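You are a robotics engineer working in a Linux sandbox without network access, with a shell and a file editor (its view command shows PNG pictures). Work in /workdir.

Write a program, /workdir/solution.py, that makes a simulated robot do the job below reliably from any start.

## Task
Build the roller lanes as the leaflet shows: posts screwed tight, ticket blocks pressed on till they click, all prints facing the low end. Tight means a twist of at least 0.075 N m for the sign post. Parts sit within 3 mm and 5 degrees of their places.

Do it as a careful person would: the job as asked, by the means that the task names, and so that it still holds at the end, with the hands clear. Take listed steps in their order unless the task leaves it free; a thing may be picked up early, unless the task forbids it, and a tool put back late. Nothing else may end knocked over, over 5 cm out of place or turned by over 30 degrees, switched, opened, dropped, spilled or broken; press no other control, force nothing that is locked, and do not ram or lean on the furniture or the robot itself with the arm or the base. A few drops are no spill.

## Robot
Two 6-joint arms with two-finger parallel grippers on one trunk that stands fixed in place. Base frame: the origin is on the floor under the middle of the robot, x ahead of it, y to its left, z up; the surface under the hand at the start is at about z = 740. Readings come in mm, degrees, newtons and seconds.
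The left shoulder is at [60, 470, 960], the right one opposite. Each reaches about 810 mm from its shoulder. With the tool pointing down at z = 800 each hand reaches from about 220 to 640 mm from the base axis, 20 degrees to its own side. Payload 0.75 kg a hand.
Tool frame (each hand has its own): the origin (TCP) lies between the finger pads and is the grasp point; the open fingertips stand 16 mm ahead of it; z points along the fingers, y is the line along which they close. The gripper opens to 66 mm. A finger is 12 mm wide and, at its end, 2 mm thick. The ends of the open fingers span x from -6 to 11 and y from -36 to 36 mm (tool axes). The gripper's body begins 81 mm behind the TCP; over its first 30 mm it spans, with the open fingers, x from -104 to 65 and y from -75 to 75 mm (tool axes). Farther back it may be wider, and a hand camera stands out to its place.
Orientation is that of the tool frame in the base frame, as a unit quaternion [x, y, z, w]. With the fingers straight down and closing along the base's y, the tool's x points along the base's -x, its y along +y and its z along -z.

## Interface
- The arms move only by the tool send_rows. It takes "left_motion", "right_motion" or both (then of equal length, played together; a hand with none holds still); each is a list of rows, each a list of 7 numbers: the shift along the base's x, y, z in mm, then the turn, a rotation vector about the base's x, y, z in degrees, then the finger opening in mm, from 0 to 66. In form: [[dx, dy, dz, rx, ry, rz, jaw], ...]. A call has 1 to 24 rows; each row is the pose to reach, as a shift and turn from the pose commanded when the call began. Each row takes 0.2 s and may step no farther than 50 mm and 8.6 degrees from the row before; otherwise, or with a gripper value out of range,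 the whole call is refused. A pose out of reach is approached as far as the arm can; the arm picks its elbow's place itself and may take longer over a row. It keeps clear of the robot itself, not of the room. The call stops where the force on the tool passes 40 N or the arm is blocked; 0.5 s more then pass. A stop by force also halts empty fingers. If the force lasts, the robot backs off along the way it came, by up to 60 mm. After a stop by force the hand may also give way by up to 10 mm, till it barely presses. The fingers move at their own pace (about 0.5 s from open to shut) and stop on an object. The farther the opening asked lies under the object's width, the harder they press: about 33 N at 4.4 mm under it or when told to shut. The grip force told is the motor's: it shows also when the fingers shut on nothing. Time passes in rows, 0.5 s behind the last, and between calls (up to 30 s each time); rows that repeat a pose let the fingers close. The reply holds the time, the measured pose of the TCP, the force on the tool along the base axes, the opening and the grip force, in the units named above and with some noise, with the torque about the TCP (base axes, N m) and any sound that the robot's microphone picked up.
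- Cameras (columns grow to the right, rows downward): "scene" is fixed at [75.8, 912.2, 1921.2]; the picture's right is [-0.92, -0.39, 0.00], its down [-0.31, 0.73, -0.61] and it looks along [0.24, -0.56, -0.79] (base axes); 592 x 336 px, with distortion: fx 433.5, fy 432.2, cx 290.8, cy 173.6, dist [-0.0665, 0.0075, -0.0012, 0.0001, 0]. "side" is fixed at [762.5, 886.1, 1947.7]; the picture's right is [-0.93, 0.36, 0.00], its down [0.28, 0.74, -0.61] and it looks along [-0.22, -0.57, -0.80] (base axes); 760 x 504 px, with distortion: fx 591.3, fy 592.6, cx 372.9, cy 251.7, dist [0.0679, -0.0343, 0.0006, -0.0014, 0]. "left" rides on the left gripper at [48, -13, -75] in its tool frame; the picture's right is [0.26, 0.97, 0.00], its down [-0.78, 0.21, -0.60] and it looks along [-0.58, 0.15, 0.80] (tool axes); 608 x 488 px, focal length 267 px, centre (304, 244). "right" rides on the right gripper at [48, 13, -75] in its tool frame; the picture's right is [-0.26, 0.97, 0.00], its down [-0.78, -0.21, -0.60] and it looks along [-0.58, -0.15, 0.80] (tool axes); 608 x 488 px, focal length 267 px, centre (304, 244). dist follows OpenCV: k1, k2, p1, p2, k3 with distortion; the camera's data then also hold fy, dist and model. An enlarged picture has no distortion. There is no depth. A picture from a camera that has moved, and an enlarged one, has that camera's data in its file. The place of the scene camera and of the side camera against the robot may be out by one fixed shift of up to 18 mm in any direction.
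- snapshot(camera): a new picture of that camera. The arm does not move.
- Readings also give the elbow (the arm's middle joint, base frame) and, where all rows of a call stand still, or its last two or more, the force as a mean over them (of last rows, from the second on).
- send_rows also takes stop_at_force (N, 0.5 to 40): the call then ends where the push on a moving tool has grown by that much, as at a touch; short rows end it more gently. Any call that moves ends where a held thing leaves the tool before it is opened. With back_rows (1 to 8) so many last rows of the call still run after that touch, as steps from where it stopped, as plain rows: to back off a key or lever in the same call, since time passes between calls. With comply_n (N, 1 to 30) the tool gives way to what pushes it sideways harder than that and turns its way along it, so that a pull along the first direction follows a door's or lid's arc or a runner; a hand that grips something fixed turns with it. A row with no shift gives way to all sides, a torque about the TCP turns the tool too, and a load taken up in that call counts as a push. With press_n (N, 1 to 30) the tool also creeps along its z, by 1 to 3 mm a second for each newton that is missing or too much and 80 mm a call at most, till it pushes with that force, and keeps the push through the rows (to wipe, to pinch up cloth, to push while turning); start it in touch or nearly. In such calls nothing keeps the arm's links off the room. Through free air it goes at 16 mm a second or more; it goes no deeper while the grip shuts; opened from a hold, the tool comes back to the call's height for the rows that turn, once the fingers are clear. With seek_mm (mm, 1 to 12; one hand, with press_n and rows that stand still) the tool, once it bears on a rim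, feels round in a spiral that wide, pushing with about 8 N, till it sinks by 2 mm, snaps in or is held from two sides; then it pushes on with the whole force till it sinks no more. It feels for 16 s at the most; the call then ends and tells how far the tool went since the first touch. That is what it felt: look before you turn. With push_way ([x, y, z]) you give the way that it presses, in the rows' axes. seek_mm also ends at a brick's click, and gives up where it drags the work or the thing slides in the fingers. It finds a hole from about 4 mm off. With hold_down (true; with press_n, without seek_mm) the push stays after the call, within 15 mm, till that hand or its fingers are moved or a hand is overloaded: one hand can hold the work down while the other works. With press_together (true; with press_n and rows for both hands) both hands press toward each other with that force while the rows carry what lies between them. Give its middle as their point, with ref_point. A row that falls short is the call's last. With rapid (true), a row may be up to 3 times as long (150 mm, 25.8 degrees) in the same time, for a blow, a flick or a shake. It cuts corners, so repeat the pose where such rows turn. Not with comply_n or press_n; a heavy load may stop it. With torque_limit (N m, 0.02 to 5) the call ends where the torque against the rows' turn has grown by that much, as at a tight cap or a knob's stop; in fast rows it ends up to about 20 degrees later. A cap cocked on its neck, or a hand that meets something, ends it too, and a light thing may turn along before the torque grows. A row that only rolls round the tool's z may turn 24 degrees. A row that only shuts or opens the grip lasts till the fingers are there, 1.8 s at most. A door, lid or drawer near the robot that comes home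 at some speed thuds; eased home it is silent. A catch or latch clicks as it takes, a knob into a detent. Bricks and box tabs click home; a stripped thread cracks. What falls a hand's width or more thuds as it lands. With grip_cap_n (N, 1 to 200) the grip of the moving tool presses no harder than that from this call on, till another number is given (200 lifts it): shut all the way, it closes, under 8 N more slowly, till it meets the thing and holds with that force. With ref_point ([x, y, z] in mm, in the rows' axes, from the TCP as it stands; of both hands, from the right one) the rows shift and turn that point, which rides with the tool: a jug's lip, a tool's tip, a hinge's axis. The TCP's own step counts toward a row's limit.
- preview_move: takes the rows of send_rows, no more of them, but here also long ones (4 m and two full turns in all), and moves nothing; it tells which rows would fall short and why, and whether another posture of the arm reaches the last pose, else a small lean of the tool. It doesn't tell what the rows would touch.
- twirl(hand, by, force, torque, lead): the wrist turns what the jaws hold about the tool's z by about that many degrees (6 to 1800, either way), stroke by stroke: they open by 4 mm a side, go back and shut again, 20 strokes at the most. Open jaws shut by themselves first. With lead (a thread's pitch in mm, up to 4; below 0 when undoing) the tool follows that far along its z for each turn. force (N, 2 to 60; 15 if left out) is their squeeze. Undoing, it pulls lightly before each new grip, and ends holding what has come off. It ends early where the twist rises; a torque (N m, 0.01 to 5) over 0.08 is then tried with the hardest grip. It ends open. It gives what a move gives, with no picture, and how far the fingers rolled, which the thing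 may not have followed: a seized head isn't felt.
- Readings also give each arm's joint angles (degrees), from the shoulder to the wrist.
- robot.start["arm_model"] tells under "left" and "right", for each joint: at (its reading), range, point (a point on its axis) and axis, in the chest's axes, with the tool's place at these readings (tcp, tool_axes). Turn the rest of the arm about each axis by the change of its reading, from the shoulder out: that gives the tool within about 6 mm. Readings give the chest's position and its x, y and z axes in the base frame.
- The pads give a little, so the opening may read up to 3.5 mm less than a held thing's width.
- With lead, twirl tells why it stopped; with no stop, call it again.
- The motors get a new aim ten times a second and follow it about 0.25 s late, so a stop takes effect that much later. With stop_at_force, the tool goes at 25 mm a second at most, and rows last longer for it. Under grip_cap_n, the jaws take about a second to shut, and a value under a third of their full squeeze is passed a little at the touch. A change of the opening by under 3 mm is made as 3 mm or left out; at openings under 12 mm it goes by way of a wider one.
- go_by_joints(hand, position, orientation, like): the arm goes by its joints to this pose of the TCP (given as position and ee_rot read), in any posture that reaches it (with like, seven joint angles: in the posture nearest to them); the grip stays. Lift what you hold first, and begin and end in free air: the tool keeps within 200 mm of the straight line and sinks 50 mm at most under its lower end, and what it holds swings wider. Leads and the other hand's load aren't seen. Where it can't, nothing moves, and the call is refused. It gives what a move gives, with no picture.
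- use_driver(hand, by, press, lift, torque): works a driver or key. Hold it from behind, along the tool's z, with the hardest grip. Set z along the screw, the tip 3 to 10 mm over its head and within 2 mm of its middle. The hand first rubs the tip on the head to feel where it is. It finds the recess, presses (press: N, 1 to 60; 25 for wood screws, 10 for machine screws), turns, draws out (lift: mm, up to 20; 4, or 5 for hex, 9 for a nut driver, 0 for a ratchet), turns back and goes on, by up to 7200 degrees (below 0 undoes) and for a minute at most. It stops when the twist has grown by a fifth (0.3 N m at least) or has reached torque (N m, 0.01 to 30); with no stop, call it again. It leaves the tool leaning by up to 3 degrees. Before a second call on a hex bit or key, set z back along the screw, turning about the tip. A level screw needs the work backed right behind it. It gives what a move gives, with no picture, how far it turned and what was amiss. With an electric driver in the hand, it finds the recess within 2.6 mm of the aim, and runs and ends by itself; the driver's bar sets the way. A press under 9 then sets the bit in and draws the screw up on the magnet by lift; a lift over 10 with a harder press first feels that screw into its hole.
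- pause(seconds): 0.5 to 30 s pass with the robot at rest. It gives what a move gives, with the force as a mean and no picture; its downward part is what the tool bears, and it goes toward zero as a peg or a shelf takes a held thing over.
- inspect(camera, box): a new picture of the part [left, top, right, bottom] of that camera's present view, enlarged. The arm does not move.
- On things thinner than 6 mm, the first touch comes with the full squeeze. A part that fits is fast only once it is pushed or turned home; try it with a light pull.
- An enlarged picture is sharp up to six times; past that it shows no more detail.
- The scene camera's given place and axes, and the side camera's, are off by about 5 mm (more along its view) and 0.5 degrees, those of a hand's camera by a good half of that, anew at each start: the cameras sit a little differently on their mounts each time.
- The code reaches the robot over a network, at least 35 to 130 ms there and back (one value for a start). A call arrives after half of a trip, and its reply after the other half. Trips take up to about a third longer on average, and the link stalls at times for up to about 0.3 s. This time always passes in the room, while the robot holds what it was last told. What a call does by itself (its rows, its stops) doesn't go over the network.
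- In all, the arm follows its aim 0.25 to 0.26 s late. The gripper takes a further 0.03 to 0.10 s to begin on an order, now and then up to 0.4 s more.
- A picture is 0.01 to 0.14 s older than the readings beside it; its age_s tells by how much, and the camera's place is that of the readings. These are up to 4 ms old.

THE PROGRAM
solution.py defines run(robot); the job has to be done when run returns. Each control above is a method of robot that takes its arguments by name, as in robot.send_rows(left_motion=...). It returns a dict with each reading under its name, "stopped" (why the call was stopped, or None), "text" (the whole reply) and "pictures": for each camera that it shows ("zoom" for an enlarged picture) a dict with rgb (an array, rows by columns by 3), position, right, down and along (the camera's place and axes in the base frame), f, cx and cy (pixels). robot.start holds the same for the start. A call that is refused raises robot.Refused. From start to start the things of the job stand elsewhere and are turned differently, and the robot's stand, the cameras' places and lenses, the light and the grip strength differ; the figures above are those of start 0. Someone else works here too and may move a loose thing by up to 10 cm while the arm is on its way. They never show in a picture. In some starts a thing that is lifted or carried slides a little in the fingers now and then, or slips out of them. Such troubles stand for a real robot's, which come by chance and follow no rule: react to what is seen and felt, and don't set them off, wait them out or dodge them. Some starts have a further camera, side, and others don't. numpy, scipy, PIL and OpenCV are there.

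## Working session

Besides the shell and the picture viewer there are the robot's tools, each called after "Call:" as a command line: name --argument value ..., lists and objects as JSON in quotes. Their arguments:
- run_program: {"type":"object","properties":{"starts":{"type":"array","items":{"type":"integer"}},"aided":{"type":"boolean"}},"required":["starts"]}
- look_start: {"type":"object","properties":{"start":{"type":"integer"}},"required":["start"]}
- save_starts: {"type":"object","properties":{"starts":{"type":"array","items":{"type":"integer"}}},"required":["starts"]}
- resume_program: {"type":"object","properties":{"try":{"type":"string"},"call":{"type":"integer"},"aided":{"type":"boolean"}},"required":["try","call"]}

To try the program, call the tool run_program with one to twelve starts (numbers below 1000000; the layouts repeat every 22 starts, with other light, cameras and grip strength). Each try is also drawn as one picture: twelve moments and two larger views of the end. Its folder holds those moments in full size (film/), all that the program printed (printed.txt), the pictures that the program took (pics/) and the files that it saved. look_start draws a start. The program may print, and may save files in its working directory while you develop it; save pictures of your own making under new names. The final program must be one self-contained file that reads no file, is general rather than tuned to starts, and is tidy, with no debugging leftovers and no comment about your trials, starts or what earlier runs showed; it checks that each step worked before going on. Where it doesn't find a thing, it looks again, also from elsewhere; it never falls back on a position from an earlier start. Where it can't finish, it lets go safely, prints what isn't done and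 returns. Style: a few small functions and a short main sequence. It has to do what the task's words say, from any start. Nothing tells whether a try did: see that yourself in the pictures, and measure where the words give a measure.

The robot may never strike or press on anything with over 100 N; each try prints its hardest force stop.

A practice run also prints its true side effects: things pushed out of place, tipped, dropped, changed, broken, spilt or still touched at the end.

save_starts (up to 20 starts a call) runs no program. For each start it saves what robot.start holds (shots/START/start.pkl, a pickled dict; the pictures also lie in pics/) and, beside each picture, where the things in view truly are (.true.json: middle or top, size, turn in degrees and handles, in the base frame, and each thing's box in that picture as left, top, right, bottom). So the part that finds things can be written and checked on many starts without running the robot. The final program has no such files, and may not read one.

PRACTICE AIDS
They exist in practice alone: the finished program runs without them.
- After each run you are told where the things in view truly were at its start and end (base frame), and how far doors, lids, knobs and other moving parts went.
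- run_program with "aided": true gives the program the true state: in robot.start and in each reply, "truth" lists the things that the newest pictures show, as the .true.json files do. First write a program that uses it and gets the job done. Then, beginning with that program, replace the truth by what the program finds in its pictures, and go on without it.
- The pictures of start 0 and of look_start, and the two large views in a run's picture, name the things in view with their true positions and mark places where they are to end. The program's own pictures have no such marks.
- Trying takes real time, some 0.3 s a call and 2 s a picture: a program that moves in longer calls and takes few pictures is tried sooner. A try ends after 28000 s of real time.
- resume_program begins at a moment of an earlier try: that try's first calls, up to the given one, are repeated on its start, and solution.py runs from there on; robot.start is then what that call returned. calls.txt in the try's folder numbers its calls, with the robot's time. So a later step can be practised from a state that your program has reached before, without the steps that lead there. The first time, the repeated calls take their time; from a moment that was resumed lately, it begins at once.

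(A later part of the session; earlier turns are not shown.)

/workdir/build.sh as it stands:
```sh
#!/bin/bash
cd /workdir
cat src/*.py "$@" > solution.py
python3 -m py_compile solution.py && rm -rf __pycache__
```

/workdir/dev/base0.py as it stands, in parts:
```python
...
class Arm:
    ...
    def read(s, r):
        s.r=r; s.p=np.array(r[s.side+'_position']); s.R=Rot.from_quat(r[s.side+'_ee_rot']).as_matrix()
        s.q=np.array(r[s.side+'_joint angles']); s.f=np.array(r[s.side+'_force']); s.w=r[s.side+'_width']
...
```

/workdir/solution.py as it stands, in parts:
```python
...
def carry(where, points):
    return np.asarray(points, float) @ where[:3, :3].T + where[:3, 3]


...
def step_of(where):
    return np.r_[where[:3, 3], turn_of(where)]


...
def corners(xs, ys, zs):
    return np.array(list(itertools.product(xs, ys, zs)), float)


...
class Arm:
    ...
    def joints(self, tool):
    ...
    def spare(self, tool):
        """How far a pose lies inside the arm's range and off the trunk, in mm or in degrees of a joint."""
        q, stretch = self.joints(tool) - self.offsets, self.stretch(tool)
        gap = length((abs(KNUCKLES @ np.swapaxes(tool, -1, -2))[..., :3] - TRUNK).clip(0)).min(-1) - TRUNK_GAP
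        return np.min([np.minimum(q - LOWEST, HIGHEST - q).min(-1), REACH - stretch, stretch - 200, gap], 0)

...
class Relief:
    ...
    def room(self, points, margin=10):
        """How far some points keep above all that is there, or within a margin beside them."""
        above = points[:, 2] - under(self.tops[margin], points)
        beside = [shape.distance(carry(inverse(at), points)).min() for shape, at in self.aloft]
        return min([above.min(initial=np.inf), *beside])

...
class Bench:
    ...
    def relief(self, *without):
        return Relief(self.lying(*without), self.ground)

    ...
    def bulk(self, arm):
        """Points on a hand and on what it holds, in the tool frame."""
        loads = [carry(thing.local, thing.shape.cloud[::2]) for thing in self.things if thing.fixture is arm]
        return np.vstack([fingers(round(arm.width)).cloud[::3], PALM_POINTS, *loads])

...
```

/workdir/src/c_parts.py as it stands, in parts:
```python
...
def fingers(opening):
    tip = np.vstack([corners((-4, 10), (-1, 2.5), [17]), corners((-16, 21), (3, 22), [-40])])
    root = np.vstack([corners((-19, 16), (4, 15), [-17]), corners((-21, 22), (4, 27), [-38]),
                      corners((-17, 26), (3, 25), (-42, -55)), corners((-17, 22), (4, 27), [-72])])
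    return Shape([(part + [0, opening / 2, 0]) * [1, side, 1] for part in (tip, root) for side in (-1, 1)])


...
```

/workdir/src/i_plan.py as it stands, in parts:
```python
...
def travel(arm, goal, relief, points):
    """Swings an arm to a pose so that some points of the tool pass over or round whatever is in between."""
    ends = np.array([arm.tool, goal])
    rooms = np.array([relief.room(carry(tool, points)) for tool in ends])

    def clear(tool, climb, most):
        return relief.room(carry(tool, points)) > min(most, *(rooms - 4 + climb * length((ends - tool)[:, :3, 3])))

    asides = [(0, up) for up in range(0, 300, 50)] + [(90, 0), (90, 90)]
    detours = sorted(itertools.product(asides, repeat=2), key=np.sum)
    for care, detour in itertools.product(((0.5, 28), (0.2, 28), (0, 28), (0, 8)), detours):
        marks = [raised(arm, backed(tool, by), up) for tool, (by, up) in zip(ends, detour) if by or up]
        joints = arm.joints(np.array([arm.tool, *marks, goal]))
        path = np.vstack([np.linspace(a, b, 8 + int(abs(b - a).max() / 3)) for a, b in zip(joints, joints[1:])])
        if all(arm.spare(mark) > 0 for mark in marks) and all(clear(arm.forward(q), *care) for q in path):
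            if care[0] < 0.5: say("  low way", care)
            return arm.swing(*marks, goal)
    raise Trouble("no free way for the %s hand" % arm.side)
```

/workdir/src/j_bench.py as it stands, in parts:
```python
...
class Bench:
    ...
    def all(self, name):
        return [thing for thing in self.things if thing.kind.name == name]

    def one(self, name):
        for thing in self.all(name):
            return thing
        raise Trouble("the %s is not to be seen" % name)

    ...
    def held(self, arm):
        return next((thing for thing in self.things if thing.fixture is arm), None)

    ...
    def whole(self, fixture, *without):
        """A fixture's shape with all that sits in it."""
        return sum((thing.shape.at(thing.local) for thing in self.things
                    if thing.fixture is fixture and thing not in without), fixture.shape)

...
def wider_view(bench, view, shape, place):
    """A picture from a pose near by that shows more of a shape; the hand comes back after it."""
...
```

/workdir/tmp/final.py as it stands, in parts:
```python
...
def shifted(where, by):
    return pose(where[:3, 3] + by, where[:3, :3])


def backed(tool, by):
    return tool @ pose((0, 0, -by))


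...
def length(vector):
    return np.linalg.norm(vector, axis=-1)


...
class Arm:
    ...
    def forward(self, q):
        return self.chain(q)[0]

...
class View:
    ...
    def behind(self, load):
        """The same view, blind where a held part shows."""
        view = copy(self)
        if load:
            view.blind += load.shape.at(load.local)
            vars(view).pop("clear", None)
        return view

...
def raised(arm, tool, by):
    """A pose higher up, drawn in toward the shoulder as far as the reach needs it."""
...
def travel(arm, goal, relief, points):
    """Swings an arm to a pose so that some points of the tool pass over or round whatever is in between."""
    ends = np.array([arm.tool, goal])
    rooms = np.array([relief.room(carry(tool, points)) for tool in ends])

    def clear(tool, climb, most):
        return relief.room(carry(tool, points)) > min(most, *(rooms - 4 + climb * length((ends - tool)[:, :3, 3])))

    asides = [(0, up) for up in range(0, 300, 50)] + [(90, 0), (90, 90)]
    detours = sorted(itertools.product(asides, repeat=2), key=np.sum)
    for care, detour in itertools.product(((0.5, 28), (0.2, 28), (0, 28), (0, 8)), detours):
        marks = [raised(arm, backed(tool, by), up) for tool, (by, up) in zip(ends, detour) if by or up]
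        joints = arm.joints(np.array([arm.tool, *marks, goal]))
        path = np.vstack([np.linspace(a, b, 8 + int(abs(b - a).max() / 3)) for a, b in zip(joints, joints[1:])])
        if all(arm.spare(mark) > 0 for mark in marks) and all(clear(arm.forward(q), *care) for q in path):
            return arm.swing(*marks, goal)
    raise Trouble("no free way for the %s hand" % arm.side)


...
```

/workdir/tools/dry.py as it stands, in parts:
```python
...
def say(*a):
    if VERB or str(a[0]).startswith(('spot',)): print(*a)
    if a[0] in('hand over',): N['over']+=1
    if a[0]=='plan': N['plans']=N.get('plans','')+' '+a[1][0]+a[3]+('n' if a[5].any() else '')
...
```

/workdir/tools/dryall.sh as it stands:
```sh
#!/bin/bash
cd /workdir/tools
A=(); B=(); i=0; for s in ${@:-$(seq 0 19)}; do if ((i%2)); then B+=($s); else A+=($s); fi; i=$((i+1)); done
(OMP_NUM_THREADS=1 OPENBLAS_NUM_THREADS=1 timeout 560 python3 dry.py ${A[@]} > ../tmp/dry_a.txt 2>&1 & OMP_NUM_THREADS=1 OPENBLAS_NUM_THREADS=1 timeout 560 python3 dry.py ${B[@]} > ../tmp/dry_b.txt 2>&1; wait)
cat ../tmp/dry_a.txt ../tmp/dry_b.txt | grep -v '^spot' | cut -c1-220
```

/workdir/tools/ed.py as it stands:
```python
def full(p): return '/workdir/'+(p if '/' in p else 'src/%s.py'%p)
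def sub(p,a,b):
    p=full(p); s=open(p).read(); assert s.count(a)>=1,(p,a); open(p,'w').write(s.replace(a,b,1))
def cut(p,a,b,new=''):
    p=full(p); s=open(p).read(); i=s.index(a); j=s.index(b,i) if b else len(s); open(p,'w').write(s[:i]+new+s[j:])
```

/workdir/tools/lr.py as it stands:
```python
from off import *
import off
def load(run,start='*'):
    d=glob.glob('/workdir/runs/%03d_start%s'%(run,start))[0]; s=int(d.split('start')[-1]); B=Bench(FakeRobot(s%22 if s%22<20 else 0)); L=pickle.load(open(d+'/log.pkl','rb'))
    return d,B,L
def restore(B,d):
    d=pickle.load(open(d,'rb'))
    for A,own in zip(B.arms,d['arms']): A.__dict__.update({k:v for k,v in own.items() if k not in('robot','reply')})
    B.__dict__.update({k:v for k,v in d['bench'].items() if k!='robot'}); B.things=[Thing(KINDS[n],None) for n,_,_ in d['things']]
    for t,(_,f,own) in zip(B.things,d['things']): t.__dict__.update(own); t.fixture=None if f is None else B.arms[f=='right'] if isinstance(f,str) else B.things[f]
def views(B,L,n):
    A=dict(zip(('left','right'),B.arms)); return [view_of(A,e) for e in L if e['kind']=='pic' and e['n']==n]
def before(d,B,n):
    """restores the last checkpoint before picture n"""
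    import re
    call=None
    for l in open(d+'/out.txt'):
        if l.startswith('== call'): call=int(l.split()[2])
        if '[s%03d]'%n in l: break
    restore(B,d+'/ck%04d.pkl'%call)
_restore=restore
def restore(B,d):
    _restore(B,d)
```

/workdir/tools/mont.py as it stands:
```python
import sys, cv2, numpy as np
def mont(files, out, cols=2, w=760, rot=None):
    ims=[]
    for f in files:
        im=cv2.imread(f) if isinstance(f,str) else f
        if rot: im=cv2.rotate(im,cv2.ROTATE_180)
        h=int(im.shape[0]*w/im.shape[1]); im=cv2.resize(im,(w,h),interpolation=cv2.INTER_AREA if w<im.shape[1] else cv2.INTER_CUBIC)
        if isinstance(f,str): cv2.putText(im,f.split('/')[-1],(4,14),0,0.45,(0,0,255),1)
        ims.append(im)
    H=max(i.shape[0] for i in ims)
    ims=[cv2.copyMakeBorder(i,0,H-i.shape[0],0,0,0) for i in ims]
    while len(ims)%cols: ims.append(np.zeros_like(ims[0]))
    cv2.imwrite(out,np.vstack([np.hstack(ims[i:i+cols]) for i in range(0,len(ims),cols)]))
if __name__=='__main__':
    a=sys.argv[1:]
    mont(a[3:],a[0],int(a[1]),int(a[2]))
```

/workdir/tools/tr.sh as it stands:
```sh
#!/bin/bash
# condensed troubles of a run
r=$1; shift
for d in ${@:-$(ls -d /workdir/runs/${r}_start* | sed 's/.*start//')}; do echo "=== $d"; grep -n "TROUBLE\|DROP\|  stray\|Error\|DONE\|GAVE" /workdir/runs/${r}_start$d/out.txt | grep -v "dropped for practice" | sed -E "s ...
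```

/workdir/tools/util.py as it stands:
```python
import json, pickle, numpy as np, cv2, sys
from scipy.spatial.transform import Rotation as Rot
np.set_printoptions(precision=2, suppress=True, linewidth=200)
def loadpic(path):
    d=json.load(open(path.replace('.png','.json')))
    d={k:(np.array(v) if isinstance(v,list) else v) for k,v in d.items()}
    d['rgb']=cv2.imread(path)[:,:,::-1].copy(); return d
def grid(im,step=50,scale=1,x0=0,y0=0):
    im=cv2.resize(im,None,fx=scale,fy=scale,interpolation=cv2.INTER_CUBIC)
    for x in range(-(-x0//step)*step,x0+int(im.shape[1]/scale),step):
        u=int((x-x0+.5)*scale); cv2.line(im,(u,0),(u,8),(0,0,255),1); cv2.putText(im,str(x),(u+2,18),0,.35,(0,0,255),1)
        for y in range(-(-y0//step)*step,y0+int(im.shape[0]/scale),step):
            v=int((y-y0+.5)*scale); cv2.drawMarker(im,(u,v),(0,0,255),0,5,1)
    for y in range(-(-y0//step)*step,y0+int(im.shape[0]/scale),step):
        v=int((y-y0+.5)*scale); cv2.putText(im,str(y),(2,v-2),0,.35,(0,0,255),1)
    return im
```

```bash
cd /workdir/tools; pkill -f dry.py; timeout 570 ./dryall.sh > ../tmp/dry_new.txt; sort -n -s -k1,1 ../tmp/dry_new.txt
```

```text
0 OK 632 4090 107 5  r0.4 r0.4 h9.5n p5.7 p4.5 r5.8 r2.8 r0.8 r1.5 r0.7 r0.9 r2.1 r0.8 r0.6 r0.4 r1.8 y4.9 o4.5 s1.3 s0.6 h5.4 32s
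1 OK 570 3616 96 6  y3.0 p0.3 p0.3 r0.4 r0.3 r0.4 r0.9 r3.9 r4.6 r3.4 r4.4 r2.7 r4.7 r3.7 y5.8 o6.1n s0.5 s0.7 h1.8 32s
2 OK 551 3300 98 3  p1.8 p0.8 r2.5 r0.4 r0.3 r1.4 r4.7 r0.9 r3.4 r0.6 r3.0 r1.6 r4.1n y4.2 o4.9 s0.4 s0.4 h1.7 26s
3 OK 589 3641 107 3  h1.9 p2.7 p1.1 r3.9 r0.6 r0.4 r1.3 r5.0 r0.8 r3.3 r0.6 r2.0 r1.3 r2.4 y4.1 o4.3 s0.6 s0.5 h3.0 32s
4 OK 542 3515 93 6  p2.5 p5.7 r0.5 r3.2 r4.9 r1.2 r1.0 r1.0 r0.5 r1.6 r1.4 r1.6 r1.6 y4.8 o3.9 s0.5 s1.3 h11.1 28s
5 TROUBLE the yellow block lay badly [('build', 62), ('install', 302)] 460 2875 76 2  r0.4 p0.5 p0.3 r5.3 r1.1 r0.6 r0.8 r0.7 r0.5 r0.9 r0.4 r0.8 r1.8 r2.2 y4.3 27s
5 OK 615 3873 102 4  r0.4 p0.5 p0.3 r5.3 r1.1 r0.6 r0.8 r0.7 r0.5 r0.9 r0.4 r0.8 r1.8 r2.2 y4.3 y5.9n o8.4 s5.7 s1.4 h0.5 36s
6 OK 539 3388 98 5  h7.3n p1.8 p4.0 r0.4 r0.8 r4.7 r5.0 r1.2 r3.2 r0.8 r2.6 r0.7 r2.3 r2.3 y4.2 o4.0 s0.4 s0.6 h6.2 32s
7 OK 522 3249 91 2  r5.4n p0.9 p1.8 r0.4 r0.5 r1.9 r1.0 r1.3 r3.3 r0.8 r2.8 r0.6 r2.1 r0.5 y5.8 o4.0 s0.5 s0.6 h2.1 16s
8 OK 561 3445 97 5  p0.9 p1.7 r0.3 r0.4 r1.5 r4.8 r1.2 r3.3 r1.2 r2.4 r0.7 r2.9 r0.7 y4.1 o4.0 s0.3 s0.5 h8.9 29s
9 OK 605 3873 103 4  r0.5 y4.7n h8.9n p1.9 p5.7 r0.4 r1.7 r4.9 r1.2 r1.1 r0.7 r0.4 r0.6 r0.4 r1.7 r1.5 y4.5 o3.9 s0.4 s1.0 h5.0 31s
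10 OK 660 3965 114 5  r1.4 r0.5 y3.6n p3.2 p5.7 r0.7 r4.3 r4.8 r1.3 r1.1 r0.9 r0.6 r0.6 r0.4 r1.5 r1.4 y5.5 o4.1 s0.6 s1.9 h6.7n 34s
11 OK 657 4274 111 5  r0.4 p5.7 p5.7 r5.8 r2.7 r1.0 r1.2 r0.7 r0.8 r1.2 r1.1 r0.6 r1.4 r2.1 y3.9 o4.8 s2.1 s0.6 h5.5 33s
12 OK 695 4198 117 4  y1.9n r1.2 o3.7n r5.4n h6.9n p4.6 p5.8 r0.7 r3.3 r5.6 r1.3 r1.0 r1.1 r0.7 r0.7 r0.5 r1.6 r1.4 y0.5 o3.9 s0.6 s1.9 h5.5 33s
13 OK 492 3009 87 3  p1.6 p0.5 r2.4 r0.5 r0.4 r1.3 r4.9 r0.9 r4.1 r0.7 r2.4 r1.7 r3.6 y3.9 o4.7 s0.5 s0.5 h3.0 25s
14 OK 545 3547 96 4  h4.1n p4.1 p1.6 r4.7 r1.4 r0.5 r1.5 r4.7 r0.8 r2.9 r0.7 r2.5 r1.7 r1.8 y4.6 o4.1 s0.9 s0.5 h4.0 23s
15 OK 570 3573 101 5  p0.7 p1.6 r0.4 r0.5 r1.1 r2.4 r2.1 r4.7 r1.3 r4.7 r0.9 r4.5 r2.5n y4.7n o4.9 s0.4 s0.5 h1.9 29s
16 OK 684 4258 117 3  o1.2n r0.4 r4.5n p1.9 p4.6 r0.4 r0.9 r4.6 r1.7 r1.1 r1.2 r0.6 r0.9 r1.5 r1.7 r4.4n y5.7 o3.8 s0.4 s0.7 h6.4 35s
17 OK 596 3844 101 6  o5.2 h4.5n p5.7 p4.2 r5.2 r5.4 r1.1 r1.0 r1.1 r0.5 r0.6 r0.6 r0.5 r1.4 r3.8 y8.8 o4.4 s3.3 s0.9 h5.6 34s
18 OK 597 3665 103 5  r0.4 p0.3 p0.5 r0.4 r0.7 r5.9 r1.9 r0.6 r1.1 r0.5 r1.9 r1.4 r2.1 r2.4 y8.0 o10.0 s1.4 s7.0 h2.6 24s
19 OK 650 4255 106 8  o5.0 r4.3 y9.1 p1.1 p2.2 r0.4 r0.4 r0.9 r2.6 r4.9 r4.7 r4.9 r4.7 r4.8 r4.5 r3.7 y5.6 o3.7 s0.3 s0.4 h5.8n 49s
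```

```bash
cd /workdir/tools; sed -n 1495,1500p ../solution.py; cat > e1.py <<'E'
from ed import *
sub('c_parts','corners((-19, 16), (4, 15), [-17]), corners((-21, 22), (4, 27), [-38])','corners((-17.5, 16), (4, 15), [-18]), corners((-19.5, 22), (4, 27), [-38])')
E
python3 e1.py; cat > t109.py <<'E'
from lr import *
d,B,L=load(43,95)
f=sorted(glob.glob(d+'/tr*.pkl'))[1]; restore(B,f); A=B.arms[1]
V=views(B,L,100)+views(B,L,101)
for v in V: print(v.arm.side,step_of(v.tool),v.read,A.spare(v.tool))
print('now',step_of(A.tool),A.read,A.offsets,'other',step_of(B.arms[0].tool))
here=V[0].tool; rel=B.relief(); bulk=B.bulk(A)
print(rel.room(carry(here,bulk)),rel.room(carry(A.tool,bulk)),A.joints(here),A.joints(A.tool))
E
python3 t109.py
```

```text
    tools = [shifted(here, step[:3] + 80 * UP) @ pose(by=step[3] * Y)
             for step in lattice((80, 80, 25, 20), (3, 3, 2, 3))]
    relief, bulk = bench.relief(), bench.bulk(arm)
    tools = [tool for tool in tools if arm.spare(tool) > 3 and relief.room(carry(tool, bulk)) > 25]
    bench.go(arm, max(tools, key=worth, default=here))
    view = snap(arm).behind(bench.held(arm))
right [ 298.12 -117.78  829.38  125.86  128.53    0.83] [ 55.19  25.3  101.01   1.21  53.41 142.2 ] 29.798258181630047
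right [ 298.12 -117.78  829.38  125.86  128.53    0.83] [ 55.19  25.3  101.01   1.21  53.41 142.2 ] 29.798258181630047
left [ 326.52  468.84 1062.38    0.5   179.66    0.83] [ -0.1  -17.91 108.33   1.91  88.22   0.31] -416.62679378340044
now [ 298.12 -117.78  829.38  125.86  128.53    0.83] [ 55.19  25.3  101.01   1.21  53.41 142.2 ] [ 0.84 -0.16  0.06 -1.46 -0.12  2.78] other [ 326.52  468.84 1062.38    0.5   179.66    0.83]
24.38867181377816 24.38867181377816 [ 56.03  25.14 101.07  -0.25  53.29 144.98] [ 56.03  25.14 101.07  -0.25  53.29 144.98]
```

```bash
cd /workdir/tools; cat >> t109.py <<'E'
import off
def go(arm,goal):
    print('goal',step_of(goal),A.joints(goal),A.spare(goal),rel.room(carry(goal,bulk)),[round(float(A.spare(raised(A,goal,u)))) for u in (50,100,150)]); raise SystemExit
B.go=go
deck=B.one('deck'); wider_view(B,V[0].behind(B.held(A)),B.whole(deck),deck.place)
E
python3 t109.py | tail -1
```

```text
goal [378.12 -37.78 884.38 125.86 128.53   0.83] [ 53.71  40.97  61.23  -0.19  77.29 142.55] 30.370645795418085 56.493230866740646 [32, 23, 4]
```

```bash
cd /workdir/tools; sed -i 's/wider_view(B,V\[0\]/wider_view(B,V[1]/' t109.py; python3 t109.py | tail -1
```

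```text
goal [ 378.12 -117.78  884.38  125.86  128.53    0.83] [ 47.97  28.25  83.67  -0.14  67.55 136.81] 37.9625278062681 56.493230866740646 [38, 38, 29]
```

```bash
cd /workdir/tools; cat > t109.py <<'E'
from lr import *
d,B,L=load(43,95)
f=sorted(glob.glob(d+'/tr*.pkl'))[1]; restore(B,f); A=B.arms[1]
here=A.tool; rel=B.relief(); bulk=B.bulk(A)
A.swing=lambda *g: print('   ok',[step_of(x)[:3] for x in g])
print([(u,round(float(A.spare(raised(A,here,u)))),round(float(rel.room(carry(raised(A,here,u),bulk))))) for u in (0,10,20,30,50,100,150)])
for dx in (-2,-1,-.5,.5,1,2): print(dx,rel.room(carry(shifted(here,dx*X),bulk)),rel.room(carry(shifted(here,dx*Y),bulk)))
try: B.go(A,shifted(here,(80,0,55)))
except Trouble as t: print(t)
E
python3 t109.py
```

```text
[(0, 30, 24), (10, 30, 34), (20, 30, 44), (30, 30, 54), (50, 30, 74), (100, 30, 124), (150, 30, 174)]
-2 24.320675636439887 24.429878467134586
-1 24.320675636439887 24.429878467134586
-0.5 24.38867181377816 24.38867181377816
0.5 24.38867181377816 24.320675636439887
1 24.38867181377816 24.320675636439887
2 24.38867181377816 24.320675636439887
no free way for the right hand
```

```bash
cd /workdir/tools; cat >> t109.py <<'E'
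goal=shifted(here,(80,0,55))
for marks in ([],[raised(A,here,50)],[raised(A,here,100)],[raised(A,backed(here,90),0)]):
    joints=A.joints(np.array([here,*marks,goal]))
    path=np.vstack([np.linspace(a,b,8+int(abs(b-a).max()/3)) for a,b in zip(joints,joints[1:])])
    print([round(float(rel.room(carry(A.forward(q),bulk)))) for q in path])
    print(np.array([A.forward(q)[0,3] for q in path]).round(1))
E
python3 t109.py | tail -8
```

```text
[24, -12, -8, -4, 1, 5, 10, 14, 19, 24, 29, 34, 56]
[298.1 304.9 311.7 318.5 325.3 332.  338.7 345.4 352.1 358.7 365.2 371.7 378.1]
[24, 30, 35, 0, 6, 11, 17, 63, 69, 74, 74, 34, 35, 35, 36, 36, 37, 37, 38, 38, 38, 56]
[298.1 298.3 298.4 298.5 298.5 298.5 298.5 298.4 298.3 298.1 298.1 305.3 312.5 319.8 327.  334.3 341.6 348.9 356.2 363.5 370.8 378.1]
[24, -8, 0, 8, 16, 24, 33, 41, 50, 58, 66, 75, 124, 124, 79, 75, 71, 67, 62, 58, 53, 48, 44, 56]
[298.1 298.7 299.1 299.4 299.7 299.8 299.9 299.8 299.7 299.5 299.1 298.7 298.1 298.1 306.  314.  322.  330.  338.  346.1 354.1 362.1 370.1 378.1]
[24, -9, 0, 8, 16, 24, 32, 40, 49, 70, 106, 114, 114, 70, 67, 64, 61, 57, 54, 50, 46, 43, 56]
[298.1 298.5 298.8 299.1 299.2 299.2 299.2 299.  298.7 298.4 298.  297.4 297.4 305.4 313.4 321.4 329.5 337.6 345.7 353.8 361.9 370.  378.1]
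```

```bash
cd /workdir/tools; cat > e1.py <<'E'
from ed import *
sub('i_plan','''    rooms = np.array([relief.room(carry(tool, points)) for tool in ends])

    def clear(tool, climb, most):
        return relief.room(carry(tool, points)) > min(most, *(rooms - 4 + climb * length((ends - tool)[:, :3, 3])))

''','''    rooms = {margin: [relief.room(carry(tool, points), margin) for tool in ends] for margin in relief.tops}

    def clear(tool, climb, most, *margins):
        rise = climb * length((ends - tool)[:, :3, 3]) - 4
        return all(relief.room(carry(tool, points), margin) > min(most, *(rooms[margin] + rise)) for margin in margins)

    cares = (0.5, 28, 10, 2), (0.2, 28, 10, 2), (0.5, 28, 10), (0.5, 28, 4), (0, 28, 10), (0, 8, 10), (0, 8, 4)
''')
sub('i_plan','itertools.product(((0.5, 28), (0.2, 28), (0, 28), (0, 8)), detours)','itertools.product(cares, detours)')
sub('i_plan','if care[0] < 0.5: say("  low way", care)','if care != cares[0]: say("  low way", care)')
E
python3 e1.py; python3 t109.py | sed -n 8p; grep -h "low way" ../runs/04*/out.txt | sort | uniq -c; grep -n "say\b" dry.py | head; timeout 570 ./dryall.sh > ../tmp/dry_new.txt; sort -n -s -k1,1 ../tmp/dry_new.txt
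```

```text
   ok [array([ 298.12, -117.78,  879.38]), array([ 378.12, -117.78,  884.38])]
      6   low way (0, 28)
      2   low way (0, 8)
     34   low way (0.2, 28)
7:def say(*a):
11:G['say']=say
0 OK 627 4063 107 5  r0.4 r0.4 h9.5n p5.7 p4.5 r5.8 r2.8 r0.8 r1.5 r0.7 r0.9 r2.1 r0.8 r0.6 r0.4 r1.8 y4.3 o4.2 s1.3 s0.6 h5.4 34s
1 OK 570 3612 96 6  y3.0 p0.3 p0.3 r0.4 r0.3 r0.4 r0.9 r3.9 r4.6 r3.4 r4.4 r2.7 r4.7 r3.0 y5.8 o6.1n s0.5 s0.7 h1.8 38s
2 OK 520 3109 96 2  p1.8 p0.8 r2.5 r0.4 r0.3 r1.4 r4.7 r0.9 r3.1 r0.6 r2.1 r1.6 r4.1n y3.8 o4.9 s0.4 s0.4 h1.7 27s
3 OK 589 3636 107 3  h1.9 p2.7 p1.1 r3.9 r0.6 r0.4 r1.3 r4.6 r0.8 r3.3 r0.6 r2.0 r1.3 r2.4 y4.1 o3.8 s0.6 s0.5 h3.0 31s
4 OK 540 3535 94 6  p2.5 p5.7 r0.5 r3.2 r4.9 r1.2 r1.0 r1.0 r0.5 r1.6 r1.4 r1.6 r1.6 y4.8 o3.8 s0.5 s1.3 h11.1 30s
5 TROUBLE the yellow block lay badly [('build', 62), ('install', 302)] 463 2897 76 2  r0.4 p0.5 p0.3 r5.3 r1.1 r0.6 r0.8 r0.7 r0.5 r0.9 r0.4 r0.8 r1.8 r2.2 y4.3 22s
5 OK 617 3889 102 4  r0.4 p0.5 p0.3 r5.3 r1.1 r0.6 r0.8 r0.7 r0.5 r0.9 r0.4 r0.8 r1.8 r2.2 y4.3 y5.2n o8.3 s5.7 s1.4 h0.5 29s
6 OK 538 3385 97 5  h7.3n p1.8 p4.0 r0.4 r0.8 r4.7 r5.3 r1.2 r3.2 r0.8 r2.6 r0.7 r2.3 r2.3 y3.8 o4.0 s0.4 s0.6 h6.2 29s
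7 OK 522 3249 91 2  r5.4n p0.9 p1.8 r0.4 r0.5 r1.9 r1.0 r1.3 r3.3 r0.8 r2.8 r0.6 r2.1 r0.5 y5.8 o4.0 s0.5 s0.6 h2.1 15s
8 OK 557 3433 97 5  p0.9 p1.7 r0.3 r0.4 r1.5 r4.8 r1.2 r3.3 r1.2 r2.4 r0.7 r2.9 r0.7 y3.9 o4.0 s0.3 s0.5 h8.9 25s
9 OK 606 3883 103 4  r0.5 y4.7n h8.9n p1.9 p5.7 r0.4 r1.7 r4.9 r1.2 r1.1 r0.7 r0.4 r0.6 r0.4 r1.7 r1.5 y3.9 o3.9 s0.4 s1.0 h5.0 30s
10 OK 649 3885 115 5  r1.4 r0.5 y3.6n p3.2 p5.7 r0.7 r4.3 r4.8 r1.3 r1.1 r0.9 r0.6 r0.6 r0.4 r1.5 r1.4 y5.8n o3.9 s0.6 s1.9 h6.7n 38s
11 OK 656 4339 111 6  r0.4 p5.7 p5.7 r5.4 r2.9 r1.1 r1.2 r0.7 r1.0 r1.4 r1.1 r0.6 r1.4 r2.1 y3.9 o5.9 s2.4 s0.7 h5.5 39s
12 OK 692 4180 117 4  y1.9n r1.2 o3.7n r5.4n h6.9n p4.6 p5.8 r0.7 r3.3 r5.6 r1.3 r1.0 r1.1 r0.7 r0.7 r0.5 r1.6 r1.4 y0.5 o3.7 s0.6 s1.9 h5.5 36s
13 OK 496 3067 89 3  p1.6 p0.5 r2.4 r0.5 r0.4 r1.3 r4.9 r0.9 r4.0n r0.7 r2.4 r1.7 r3.6 y3.9 o4.2 s0.5 s0.5 h3.0 29s
14 OK 521 3367 94 3  h4.1n p4.1 p1.6 r4.7 r1.4 r0.5 r1.5 r4.3n r1.1 r2.9 r1.6 r2.5 r1.7 r1.8 y4.0 o4.1 s0.9 s0.5 h4.0 22s
15 OK 566 3516 101 5  p0.7 p1.6 r0.4 r0.5 r1.1 r2.4 r2.1 r4.7 r1.3 r4.7 r0.9 r4.5 r2.5n y4.7n o4.9 s0.4 s0.5 h1.9 31s
16 OK 681 4202 115 3  o1.2n r0.4 r4.5n p1.9 p4.6 r0.4 r0.9 r4.6 r1.7 r1.1 r1.2 r0.6 r0.9 r1.5 r1.7 r4.3n y5.6 o3.8 s0.4 s0.7 h6.4 32s
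17 OK 601 3940 102 6  o5.2 h4.5n p5.7 p4.2 r5.2 r5.4 r1.1 r1.0 r1.1 r0.5 r0.6 r0.6 r0.5 r1.4 r3.8 y8.8 o3.8 s3.3 s0.9 h5.6 36s
18 OK 597 3674 103 5  r0.4 p0.3 p0.5 r0.4 r0.7 r5.9 r1.2 r0.6 r1.1 r0.5 r1.9 r1.4 r2.1 r2.4 y8.0 o9.3 s1.4 s7.0 h2.6 23s
19 OK 645 4221 107 8  o5.0 r4.3 y9.1 p1.1 p2.2 r0.4 r0.4 r0.9 r2.6 r5.1 r4.7 r4.9 r4.7 r4.8 r4.5 r3.7 y5.0 o3.7 s0.3 s0.4 h5.8n 42s
```

```bash
cd /workdir; ./build.sh dev/common.py; python3 -c "import ast;ast.parse(open('solution.py').read())"
```

```text
(no output)
```

Call:
run_program --starts '[101,102,103,104,105,107,137,128]' --aided true

```text
start 101: the program ran to its end; ended at 1898 s after 1027 calls; force stops 0; side effects: none; picture: runs/044_start101/film.png
truly, at the start (base frame, mm): lane deck middle [423.0, -63.0, 756.0], turned -98.0 degrees; side rail middle [430.0, -260.0, 778.0], turned -94.0 degrees; side rail middle [427.0, -310.0, 778.0], turned -94.0 degrees; side rail middle [424.0, -360.0, 778.0], turned -94.0 degrees; roller middle [331.0, 391.0, 754.0], turned 119.0 degrees; roller middle [421.0, 185.0, 757.0], turned 93.0 degrees; roller middle [539.0, 151.0, 751.0], turned -102.0 degrees; roller middle [498.0, 302.0, 757.0], turned -90.0 degrees; roller middle [364.0, 142.0, 757.0], turned -88.0 degrees; roller middle [477.0, 436.0, 751.0], turned 6.0 degrees; roller middle [616.0, 132.0, 751.0], turned 54.0 degrees; roller middle [465.0, 134.0, 757.0], turned -92.0 degrees; front stop middle [334.0, -439.0, 774.0], turned -94.0 degrees; front stop middle [384.0, -442.0, 774.0], turned -94.0 degrees; header sign middle [680.0, -157.0, 765.0], turned -121.0 degrees; sign post middle [460.0, -422.0, 815.0], turned -94.0 degrees
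truly, at the end (base frame, mm): lane deck middle [423.0, -63.0, 756.0], turned -98.0 degrees; side rail middle [410.0, -159.0, 783.0], turned -98.0 degrees; side rail middle [423.0, -64.0, 783.0], turned -98.0 degrees; side rail middle [436.0, 32.0, 783.0], turned -98.0 degrees; roller middle [405.0, -109.0, 785.0], turned -98.0 degrees; roller middle [465.0, -21.0, 790.0], turned -98.0 degrees; roller middle [500.0, -122.0, 795.0], turned 82.0 degrees; roller middle [452.0, -118.0, 790.0], turned -98.0 degrees; roller middle [418.0, -15.0, 785.0], turned -98.0 degrees; roller middle [370.0, -9.0, 780.0], turned 82.0 degrees; roller middle [356.0, -103.0, 780.0], turned 82.0 degrees; roller middle [512.0, -28.0, 795.0], turned -98.0 degrees; front stop middle [324.0, -97.0, 797.0], turned -98.0 degrees; front stop middle [336.0, -2.0, 797.0], turned -98.0 degrees; header sign middle [545.0, -80.0, 886.0], turned -98.0 degrees; sign post middle [541.0, -128.0, 821.0], turned 127.0 degrees
DONE 2

start 102: the program ran to its end; ended at 1956 s after 1043 calls; force stops 0; side effects: none; picture: runs/044_start102/film.png
truly, at the start (base frame, mm): lane deck middle [466.0, 0.0, 756.0], turned -96.0 degrees; side rail middle [392.0, -221.0, 778.0], turned -63.0 degrees; side rail middle [415.0, -266.0, 778.0], turned -63.0 degrees; side rail middle [438.0, -310.0, 778.0], turned -63.0 degrees; roller middle [328.0, 395.0, 757.0], turned -94.0 degrees; roller middle [399.0, 336.0, 757.0], turned -89.0 degrees; roller middle [277.0, 187.0, 751.0], turned -120.0 degrees; roller middle [536.0, 284.0, 756.0], turned 22.0 degrees; roller middle [642.0, 371.0, 751.0], turned 9.0 degrees; roller middle [401.0, 212.0, 757.0], turned -89.0 degrees; roller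 middle [453.0, 213.0, 757.0], turned -89.0 degrees; roller middle [505.0, 214.0, 757.0], turned -89.0 degrees; front stop middle [401.0, -425.0, 774.0], turned -63.0 degrees; front stop middle [445.0, -402.0, 774.0], turned -63.0 degrees; header sign middle [685.0, -115.0, 765.0], turned -110.0 degrees; sign post middle [501.0, -346.0, 815.0], turned -63.0 degrees
truly, at the end (base frame, mm): lane deck middle [466.0, 0.0, 756.0], turned -96.0 degrees; side rail middle [455.0, -96.0, 784.0], turned -96.0 degrees; side rail middle [476.0, 95.0, 783.0], turned -97.0 degrees; side rail middle [466.0, -1.0, 783.0], turned -97.0 degrees; roller middle [412.0, 55.0, 780.0], turned 84.0 degrees; roller middle [400.0, -43.0, 780.0], turned 83.0 degrees; roller middle [555.0, 37.0, 795.0], turned 84.0 degrees; roller middle [507.0, 43.0, 790.0], turned -96.0 degrees; roller middle [544.0, -59.0, 795.0], turned -96.0 degrees; roller middle [448.0, -49.0, 785.0], turned 84.0 degrees; roller middle [460.0, 48.0, 785.0], turned -96.0 degrees; roller middle [496.0, -53.0, 790.0], turned -96.0 degrees; front stop middle [366.0, -40.0, 796.0], turned 84.0 degrees; front stop middle [378.0, 59.0, 797.0], turned -96.0 degrees; header sign middle [589.0, -14.0, 886.0], turned -96.0 degrees; sign post middle [586.0, -62.0, 821.0], turned 39.0 degrees
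DONE 1

start 103: the program ran to its end; ended at 2144 s after 1117 calls; force stops 0; side effects: none; picture: runs/044_start103/film.png
truly, at the start (base frame, mm): lane deck middle [512.0, -65.0, 756.0], turned -91.0 degrees; side rail middle [411.0, -252.0, 778.0], turned -93.0 degrees; side rail middle [409.0, -301.0, 778.0], turned -93.0 degrees; side rail middle [407.0, -351.0, 778.0], turned -93.0 degrees; roller middle [661.0, 333.0, 751.0], turned -179.0 degrees; roller middle [324.0, 254.0, 751.0], turned -173.0 degrees; roller middle [335.0, 340.0, 751.0], turned 111.0 degrees; roller middle [548.0, 302.0, 757.0], turned -90.0 degrees; roller middle [432.0, 132.0, 757.0], turned -171.0 degrees; roller middle [320.0, 95.0, 751.0], turned -103.0 degrees; roller middle [417.0, 376.0, 755.0], turned -87.0 degrees; roller middle [651.0, 165.0, 751.0], turned -117.0 degrees; front stop middle [318.0, -432.0, 774.0], turned -93.0 degrees; front stop middle [368.0, -435.0, 774.0], turned -93.0 degrees; header sign middle [606.0, -402.0, 765.0], turned 115.0 degrees; sign post middle [444.0, -413.0, 815.0], turned -93.0 degrees
truly, at the end (base frame, mm): lane deck middle [439.0, -94.0, 756.0], turned -91.0 degrees; side rail middle [438.0, -189.0, 783.0], turned -91.0 degrees; side rail middle [439.0, -94.0, 783.0], turned -91.0 degrees; side rail middle [440.0, 3.0, 783.0], turned -91.0 degrees; roller middle [380.0, -45.0, 780.0], turned 89.0 degrees; roller middle [475.0, -142.0, 790.0], turned -91.0 degrees; roller middle [427.0, -141.0, 785.0], turned -91.0 degrees; roller middle [476.0, -48.0, 790.0], turned -91.0 degrees; roller middle [522.0, -142.0, 795.0], turned 89.0 degrees; roller middle [524.0, -48.0, 795.0], turned -91.0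 degrees; roller middle [428.0, -46.0, 785.0], turned 89.0 degrees; roller middle [379.0, -140.0, 780.0], turned -91.0 degrees; front stop middle [345.0, -140.0, 797.0], turned 89.0 degrees; front stop middle [346.0, -43.0, 797.0], turned -91.0 degrees; header sign middle [563.0, -97.0, 886.0], turned -91.0 degrees; sign post middle [565.0, -144.0, 821.0], turned 179.0 degrees
DONE 2

start 104: the program ran to its end; ended at 2082 s after 1152 calls; force stops 0; side effects: none; picture: runs/044_start104/film.png
truly, at the start (base frame, mm): lane deck middle [530.0, -18.0, 756.0], turned -83.0 degrees; side rail middle [437.0, -191.0, 778.0], turned -92.0 degrees; side rail middle [435.0, -241.0, 778.0], turned -92.0 degrees; side rail middle [434.0, -291.0, 778.0], turned -92.0 degrees; roller middle [322.0, 393.0, 751.0], turned 89.0 degrees; roller middle [324.0, 204.0, 751.0], turned 175.0 degrees; roller middle [711.0, 307.0, 751.0], turned 150.0 degrees; roller middle [548.0, 352.0, 757.0], turned -90.0 degrees; roller middle [319.0, 59.0, 751.0], turned 99.0 degrees; roller middle [342.0, 266.0, 754.0], turned 25.0 degrees; roller middle [496.0, 228.0, 757.0], turned -90.0 degrees; roller middle [681.0, 163.0, 751.0], turned -166.0 degrees; front stop middle [346.0, -373.0, 774.0], turned -92.0 degrees; front stop middle [396.0, -374.0, 774.0], turned -92.0 degrees; header sign middle [717.0, -335.0, 765.0], turned 145.0 degrees; sign post middle [472.0, -352.0, 815.0], turned -92.0 degrees
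truly, at the end (base frame, mm): lane deck middle [422.0, 19.0, 756.0], turned -85.0 degrees; side rail middle [414.0, 115.0, 783.0], turned -85.0 degrees; side rail middle [422.0, 20.0, 783.0], turned -85.0 degrees; side rail middle [434.0, -126.0, 755.0], turned 96.0 degrees; roller middle [462.0, -26.0, 780.0], turned -86.0 degrees; roller middle [511.0, -22.0, 782.0], turned -85.0 degrees; roller middle [367.0, -33.0, 776.0], turned 97.0 degrees; roller middle [407.0, 67.0, 785.0], turned 95.0 degrees; roller middle [454.0, 71.0, 790.0], turned -85.0 degrees; roller middle [502.0, 75.0, 795.0], turned -85.0 degrees; roller middle [414.0, -30.0, 778.0], turned -87.0 degrees; roller middle [358.0, 62.0, 780.0], turned -85.0 degrees; front stop middle [325.0, 60.0, 797.0], turned 95.0 degrees; front stop middle [333.0, -38.0, 794.0], turned 95.0 degrees; header sign middle [546.0, 30.0, 886.0], turned -85.0 degrees; sign post middle [544.0, 77.0, 821.0], turned -140.0 degrees
DONE 1

start 105: the program ran to its end; ended at 2161 s after 1200 calls; force stops 0; side effects: none; picture: runs/044_start105/film.png
truly, at the start (base frame, mm): lane deck middle [448.0, 117.0, 756.0], turned -93.0 degrees; side rail middle [473.0, -128.0, 778.0], turned -101.0 degrees; side rail middle [464.0, -177.0, 778.0], turned -101.0 degrees; side rail middle [454.0, -226.0, 778.0], turned -101.0 degrees; roller middle [322.0, 405.0, 751.0], turned -58.0 degrees; roller middle [351.0, 511.0, 755.0], turned -10.0 degrees; roller middle [522.0, 566.0, 751.0], turned -10.0 degrees; roller middle [677.0, 252.0, 751.0], turned 92.0 degrees; roller middle [652.0, 474.0, 751.0], turned 70.0 degrees; roller middle [444.0, 328.0, 757.0], turned -90.0 degrees; roller middle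 [496.0, 328.0, 757.0], turned -90.0 degrees; roller middle [548.0, 328.0, 757.0], turned -90.0 degrees; front stop middle [355.0, -293.0, 774.0], turned -101.0 degrees; front stop middle [404.0, -303.0, 774.0], turned -101.0 degrees; header sign middle [757.0, -298.0, 765.0], turned -71.0 degrees; sign post middle [482.0, -292.0, 815.0], turned -101.0 degrees
truly, at the end (base frame, mm): lane deck middle [447.0, 118.0, 756.0], turned -93.0 degrees; side rail middle [443.0, 22.0, 783.0], turned -93.0 degrees; side rail middle [447.0, 118.0, 783.0], turned -93.0 degrees; side rail middle [451.0, 214.0, 783.0], turned -93.0 degrees; roller middle [534.0, 162.0, 795.0], turned -92.0 degrees; roller middle [482.0, 67.0, 790.0], turned 87.0 degrees; roller middle [434.0, 70.0, 785.0], turned 87.0 degrees; roller middle [386.0, 73.0, 780.0], turned 87.0 degrees; roller middle [390.0, 168.0, 780.0], turned 88.0 degrees; roller middle [486.0, 164.0, 790.0], turned 88.0 degrees; roller middle [529.0, 65.0, 795.0], turned -92.0 degrees; roller middle [438.0, 166.0, 785.0], turned -92.0 degrees; front stop middle [352.0, 75.0, 797.0], turned 87.0 degrees; front stop middle [355.0, 172.0, 797.0], turned -93.0 degrees; header sign middle [570.0, 111.0, 886.0], turned -93.0 degrees; sign post middle [571.0, 64.0, 821.0], turned -19.0 degrees
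DONE 1

start 107: the program ran to its end; ended at 2059 s after 1130 calls; force stops 0; side effects: none; picture: runs/044_start107/film.png
truly, at the start (base frame, mm): lane deck middle [489.0, -122.0, 756.0], turned -86.0 degrees; side rail middle [484.0, -292.0, 778.0], turned -88.0 degrees; side rail middle [486.0, -342.0, 778.0], turned -88.0 degrees; side rail middle [488.0, -392.0, 778.0], turned -88.0 degrees; roller middle [338.0, 300.0, 751.0], turned 91.0 degrees; roller middle [667.0, 213.0, 751.0], turned 176.0 degrees; roller middle [484.0, 319.0, 756.0], turned -116.0 degrees; roller middle [311.0, 268.0, 751.0], turned -98.0 degrees; roller middle [452.0, 12.0, 751.0], turned -155.0 degrees; roller middle [305.0, 113.0, 751.0], turned -57.0 degrees; roller middle [679.0, 141.0, 751.0], turned 153.0 degrees; roller middle [575.0, 314.0, 756.0], turned 36.0 degrees; front stop middle [406.0, -480.0, 774.0], turned -88.0 degrees; front stop middle [456.0, -478.0, 774.0], turned -88.0 degrees; header sign middle [569.0, -617.0, 765.0], turned 157.0 degrees; sign post middle [530.0, -450.0, 815.0], turned -88.0 degrees
truly, at the end (base frame, mm): lane deck middle [456.0, -130.0, 756.0], turned -88.0 degrees; side rail middle [453.0, -33.0, 784.0], turned -88.0 degrees; side rail middle [456.0, -130.0, 783.0], turned -89.0 degrees; side rail middle [459.0, -226.0, 784.0], turned -88.0 degrees; roller middle [443.0, -82.0, 785.0], turned -88.0 degrees; roller middle [398.0, -179.0, 780.0], turned -88.0 degrees; roller middle [538.0, -78.0, 795.0], turned -88.0 degrees; roller middle [446.0, -178.0, 785.0], turned 92.0 degrees; roller middle [394.0, -83.0, 780.0], turned 92.0 degrees; roller middle [542.0, -176.0, 795.0], turned 92.0 degrees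; roller middle [494.0, -178.0, 790.0], turned 92.0 degrees; roller middle [490.0, -82.0, 790.0], turned -88.0 degrees; front stop middle [361.0, -83.0, 797.0], turned 92.0 degrees; front stop middle [363.0, -178.0, 796.0], turned 92.0 degrees; header sign middle [580.0, -126.0, 886.0], turned -88.0 degrees; sign post middle [580.0, -78.0, 821.0], turned 17.0 degrees
DONE 0

start 137: the program ran to its end; ended at 2462 s after 1377 calls; force stops 0; side effects: none; picture: runs/044_start137/film.png
truly, at the start (base frame, mm): lane deck middle [503.0, 1.0, 756.0], turned 89.0 degrees; side rail middle [578.0, -180.0, 778.0], turned -106.0 degrees; side rail middle [564.0, -228.0, 778.0], turned -106.0 degrees; side rail middle [550.0, -276.0, 778.0], turned -106.0 degrees; roller middle [316.0, 353.0, 751.0], turned -113.0 degrees; roller middle [372.0, 495.0, 751.0], turned 23.0 degrees; roller middle [561.0, 459.0, 751.0], turned -51.0 degrees; roller middle [539.0, 335.0, 757.0], turned -90.0 degrees; roller middle [382.0, 211.0, 757.0], turned -90.0 degrees; roller middle [318.0, -95.0, 751.0], turned 111.0 degrees; roller middle [486.0, 211.0, 757.0], turned -90.0 degrees; roller middle [538.0, 211.0, 757.0], turned -90.0 degrees; front stop middle [444.0, -334.0, 774.0], turned -106.0 degrees; front stop middle [492.0, -348.0, 774.0], turned -106.0 degrees; header sign middle [538.0, -495.0, 765.0], turned -173.0 degrees; sign post middle [571.0, -345.0, 815.0], turned -106.0 degrees
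truly, at the end (base frame, mm): lane deck middle [418.0, 14.0, 756.0], turned 90.0 degrees; side rail middle [418.0, 110.0, 783.0], turned 90.0 degrees; side rail middle [417.0, -82.0, 783.0], turned 89.0 degrees; side rail middle [418.0, 14.0, 783.0], turned 90.0 degrees; roller middle [430.0, -35.0, 785.0], turned 90.0 degrees; roller middle [478.0, 62.0, 780.0], turned 90.0 degrees; roller middle [430.0, 63.0, 785.0], turned -90.0 degrees; roller middle [382.0, -34.0, 790.0], turned -91.0 degrees; roller middle [333.0, -34.0, 795.0], turned -91.0 degrees; roller middle [478.0, -33.0, 780.0], turned -90.0 degrees; roller middle [383.0, 61.0, 790.0], turned 90.0 degrees; roller middle [334.0, 64.0, 795.0], turned -91.0 degrees; front stop middle [511.0, -33.0, 797.0], turned 89.0 degrees; front stop middle [512.0, 63.0, 797.0], turned -91.0 degrees; header sign middle [294.0, 15.0, 886.0], turned 90.0 degrees; sign post middle [292.0, -33.0, 821.0], turned -154.0 degrees
DONE 5

start 128: the program ran to its end; ended at 1822 s after 1024 calls; force stops 0; side effects: none; picture: runs/044_start128/film.png
truly, at the start (base frame, mm): lane deck middle [515.0, 10.0, 756.0], turned 102.0 degrees; side rail middle [474.0, -183.0, 778.0], turned -89.0 degrees; side rail middle [475.0, -233.0, 778.0], turned -89.0 degrees; side rail middle [477.0, -283.0, 778.0], turned -89.0 degrees; roller middle [392.0, 352.0, 757.0], turned -90.0 degrees; roller middle [387.0, 462.0, 751.0], turned 165.0 degrees; roller middle [526.0, 353.0, 757.0], turned 91.0 degrees; roller middle [469.0, 210.0, 757.0], turned 99.0 degrees; roller middle [318.0, 35.0, 751.0], turned -87.0 degrees; roller middle [317.0, 207.0, 751.0], turned -48.0 degrees; roller middle [311.0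, 330.0, 751.0], turned -112.0 degrees; roller middle [619.0, 226.0, 751.0], turned 63.0 degrees; front stop middle [394.0, -370.0, 774.0], turned -89.0 degrees; front stop middle [444.0, -369.0, 774.0], turned -89.0 degrees; header sign middle [723.0, -318.0, 765.0], turned 33.0 degrees; sign post middle [518.0, -342.0, 815.0], turned -89.0 degrees
truly, at the end (base frame, mm): lane deck middle [413.0, -3.0, 756.0], turned 90.0 degrees; side rail middle [414.0, 93.0, 783.0], turned 90.0 degrees; side rail middle [412.0, -99.0, 783.0], turned 90.0 degrees; side rail middle [413.0, -3.0, 783.0], turned 89.0 degrees; roller middle [329.0, 47.0, 795.0], turned 89.0 degrees; roller middle [473.0, -52.0, 780.0], turned -90.0 degrees; roller middle [425.0, 45.0, 785.0], turned 89.0 degrees; roller middle [473.0, 44.0, 780.0], turned 89.0 degrees; roller middle [377.0, -51.0, 790.0], turned 89.0 degrees; roller middle [424.0, -52.0, 785.0], turned 90.0 degrees; roller middle [377.0, 45.0, 790.0], turned 90.0 degrees; roller middle [328.0, -50.0, 795.0], turned -90.0 degrees; front stop middle [506.0, -51.0, 797.0], turned 90.0 degrees; header sign middle [289.0, -1.0, 886.0], turned 90.0 degrees; sign post middle [287.0, -50.0, 821.0], turned -45.0 degrees; yellow ticket block middle [539.0, -52.0, 777.0], turned 90.0 degrees
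DONE 0
```

```bash
cd /workdir; cp -r src bak/src_r44; cd tools; ./tr.sh 044; grep -n "thud" ../runs/044*/out.txt; grep -n "== call\|AUDIT deck.*rail\|CENSUS" ../runs/044_start104/out.txt | cut -c1-260
```

```text
=== 101
283:TROUBLE the left arm was stopped: stopped in row 19 (left hand): the held thing left the tool [build install insert go travel swing follow send heed ]
303:  stray roller 0.90 [389.35  -9.99 774.55] [ 0.41 -02  0.4  -08  0.57  0.9   0.45]
399:TROUBLE the fingers missed the roller [build install pick close_on ]
597:DONE troubles 2
=== 102
18:  stray header 0.69 [ 682.26 -120.45  763.69] [0.23 0.67 0.69 0.46]
546:TROUBLE the header lay badly [build install ]
600:DONE troubles 1
=== 103
36:TROUBLE the right arm was stopped: stopped in row 3 (right hand): the held thing left the tool [build make_room pull_deck line follow send heed ]
413:TROUBLE the left arm was stopped: stopped in row 8 (left hand): the held thing left the tool [build install insert go travel swing follow send heed ]
639:DONE troubles 2
=== 104
48:TROUBLE the left arm was stopped: stopped in row 6 (left hand): the held thing left the tool [build make_room pull_deck line follow send heed ]
673:DONE troubles 1
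=== 105
656:TROUBLE the stop doesn't go in [build install ]
743:DONE troubles 1
=== 107
646:DONE troubles 0
=== 128
602:DONE troubles 0
=== 137
269:TROUBLE the roller is not where it was [build install pick sight_part ]
292:TROUBLE the left arm was stopped: stopped in row 5 (left hand): the held thing left the tool [build install pick line follow send heed ]
476:TROUBLE the yellow block lay badly [build install ]
513:TROUBLE the yellow block can't be set down in this grip [build install ready ]
550:TROUBLE the yellow block can't be set down in this grip [build install ready ]
831:DONE troubles 5
12:  CENSUS 16 []
13:== call 75 clock 142.9 real 203 stock
51:  CENSUS 16 []
59:  CENSUS 16 []
60:== call 171 clock 320.3 real 343 stock
95:  CENSUS 16 []
96:== call 246 clock 434.8 real 428 deck
119:== call 288 clock 504.7 real 488 post
142:== call 361 clock 655.7 real 604 post
165:== call 401 clock 728.9 real 666 post
188:== call 473 clock 915.0 real 813 post
212:  AUDIT deck [-1.51 -0.    0.    0.    0.    0.8 ] [('side rail', [95.0, -0.0, 23.0], 0.0, 0)]
213:== call 511 clock 983.9 real 871 rail
234:  AUDIT deck [ 0.32 -0.15  0.    0.    0.    0.94] [('side rail', [-1.0, 0.0, 23.0], 0.0, 0), ('side rail', [95.0, -0.0, 23.0], 0.0, 0)]
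235:== call 545 clock 1042.7 real 925 rail
266:  AUDIT deck [-1.27 -0.66  0.    0.    0.    0.84] [('side rail', [-96.0, 1.0, 23.0], 0.0, 0), ('side rail', [-1.0, 0.0, 23.0], 0.0, 0), ('side rail', [95.0, -0.0, 23.0], 0.0, 0)]
267:== call 589 clock 1132.7 real 1014 rail
291:== call 623 clock 1189.1 real 1062 roller
315:== call 655 clock 1241.0 real 1109 roller
339:== call 685 clock 1291.3 real 1162 roller
363:== call 715 clock 1338.8 real 1202 roller
387:== call 750 clock 1395.4 real 1250 roller
411:== call 781 clock 1446.8 real 1302 roller
437:== call 812 clock 1498.3 real 1356 roller
463:== call 845 clock 1554.8 real 1415 roller
498:== call 899 clock 1652.8 real 1510 yellow block
532:== call 947 clock 1742.0 real 1597 orange block
589:== call 1022 clock 1864.4 real 1861 stop
637:== call 1097 clock 1983.8 real 2093 stop
672:== call 1150 clock 2075.0 real 2216 header
```

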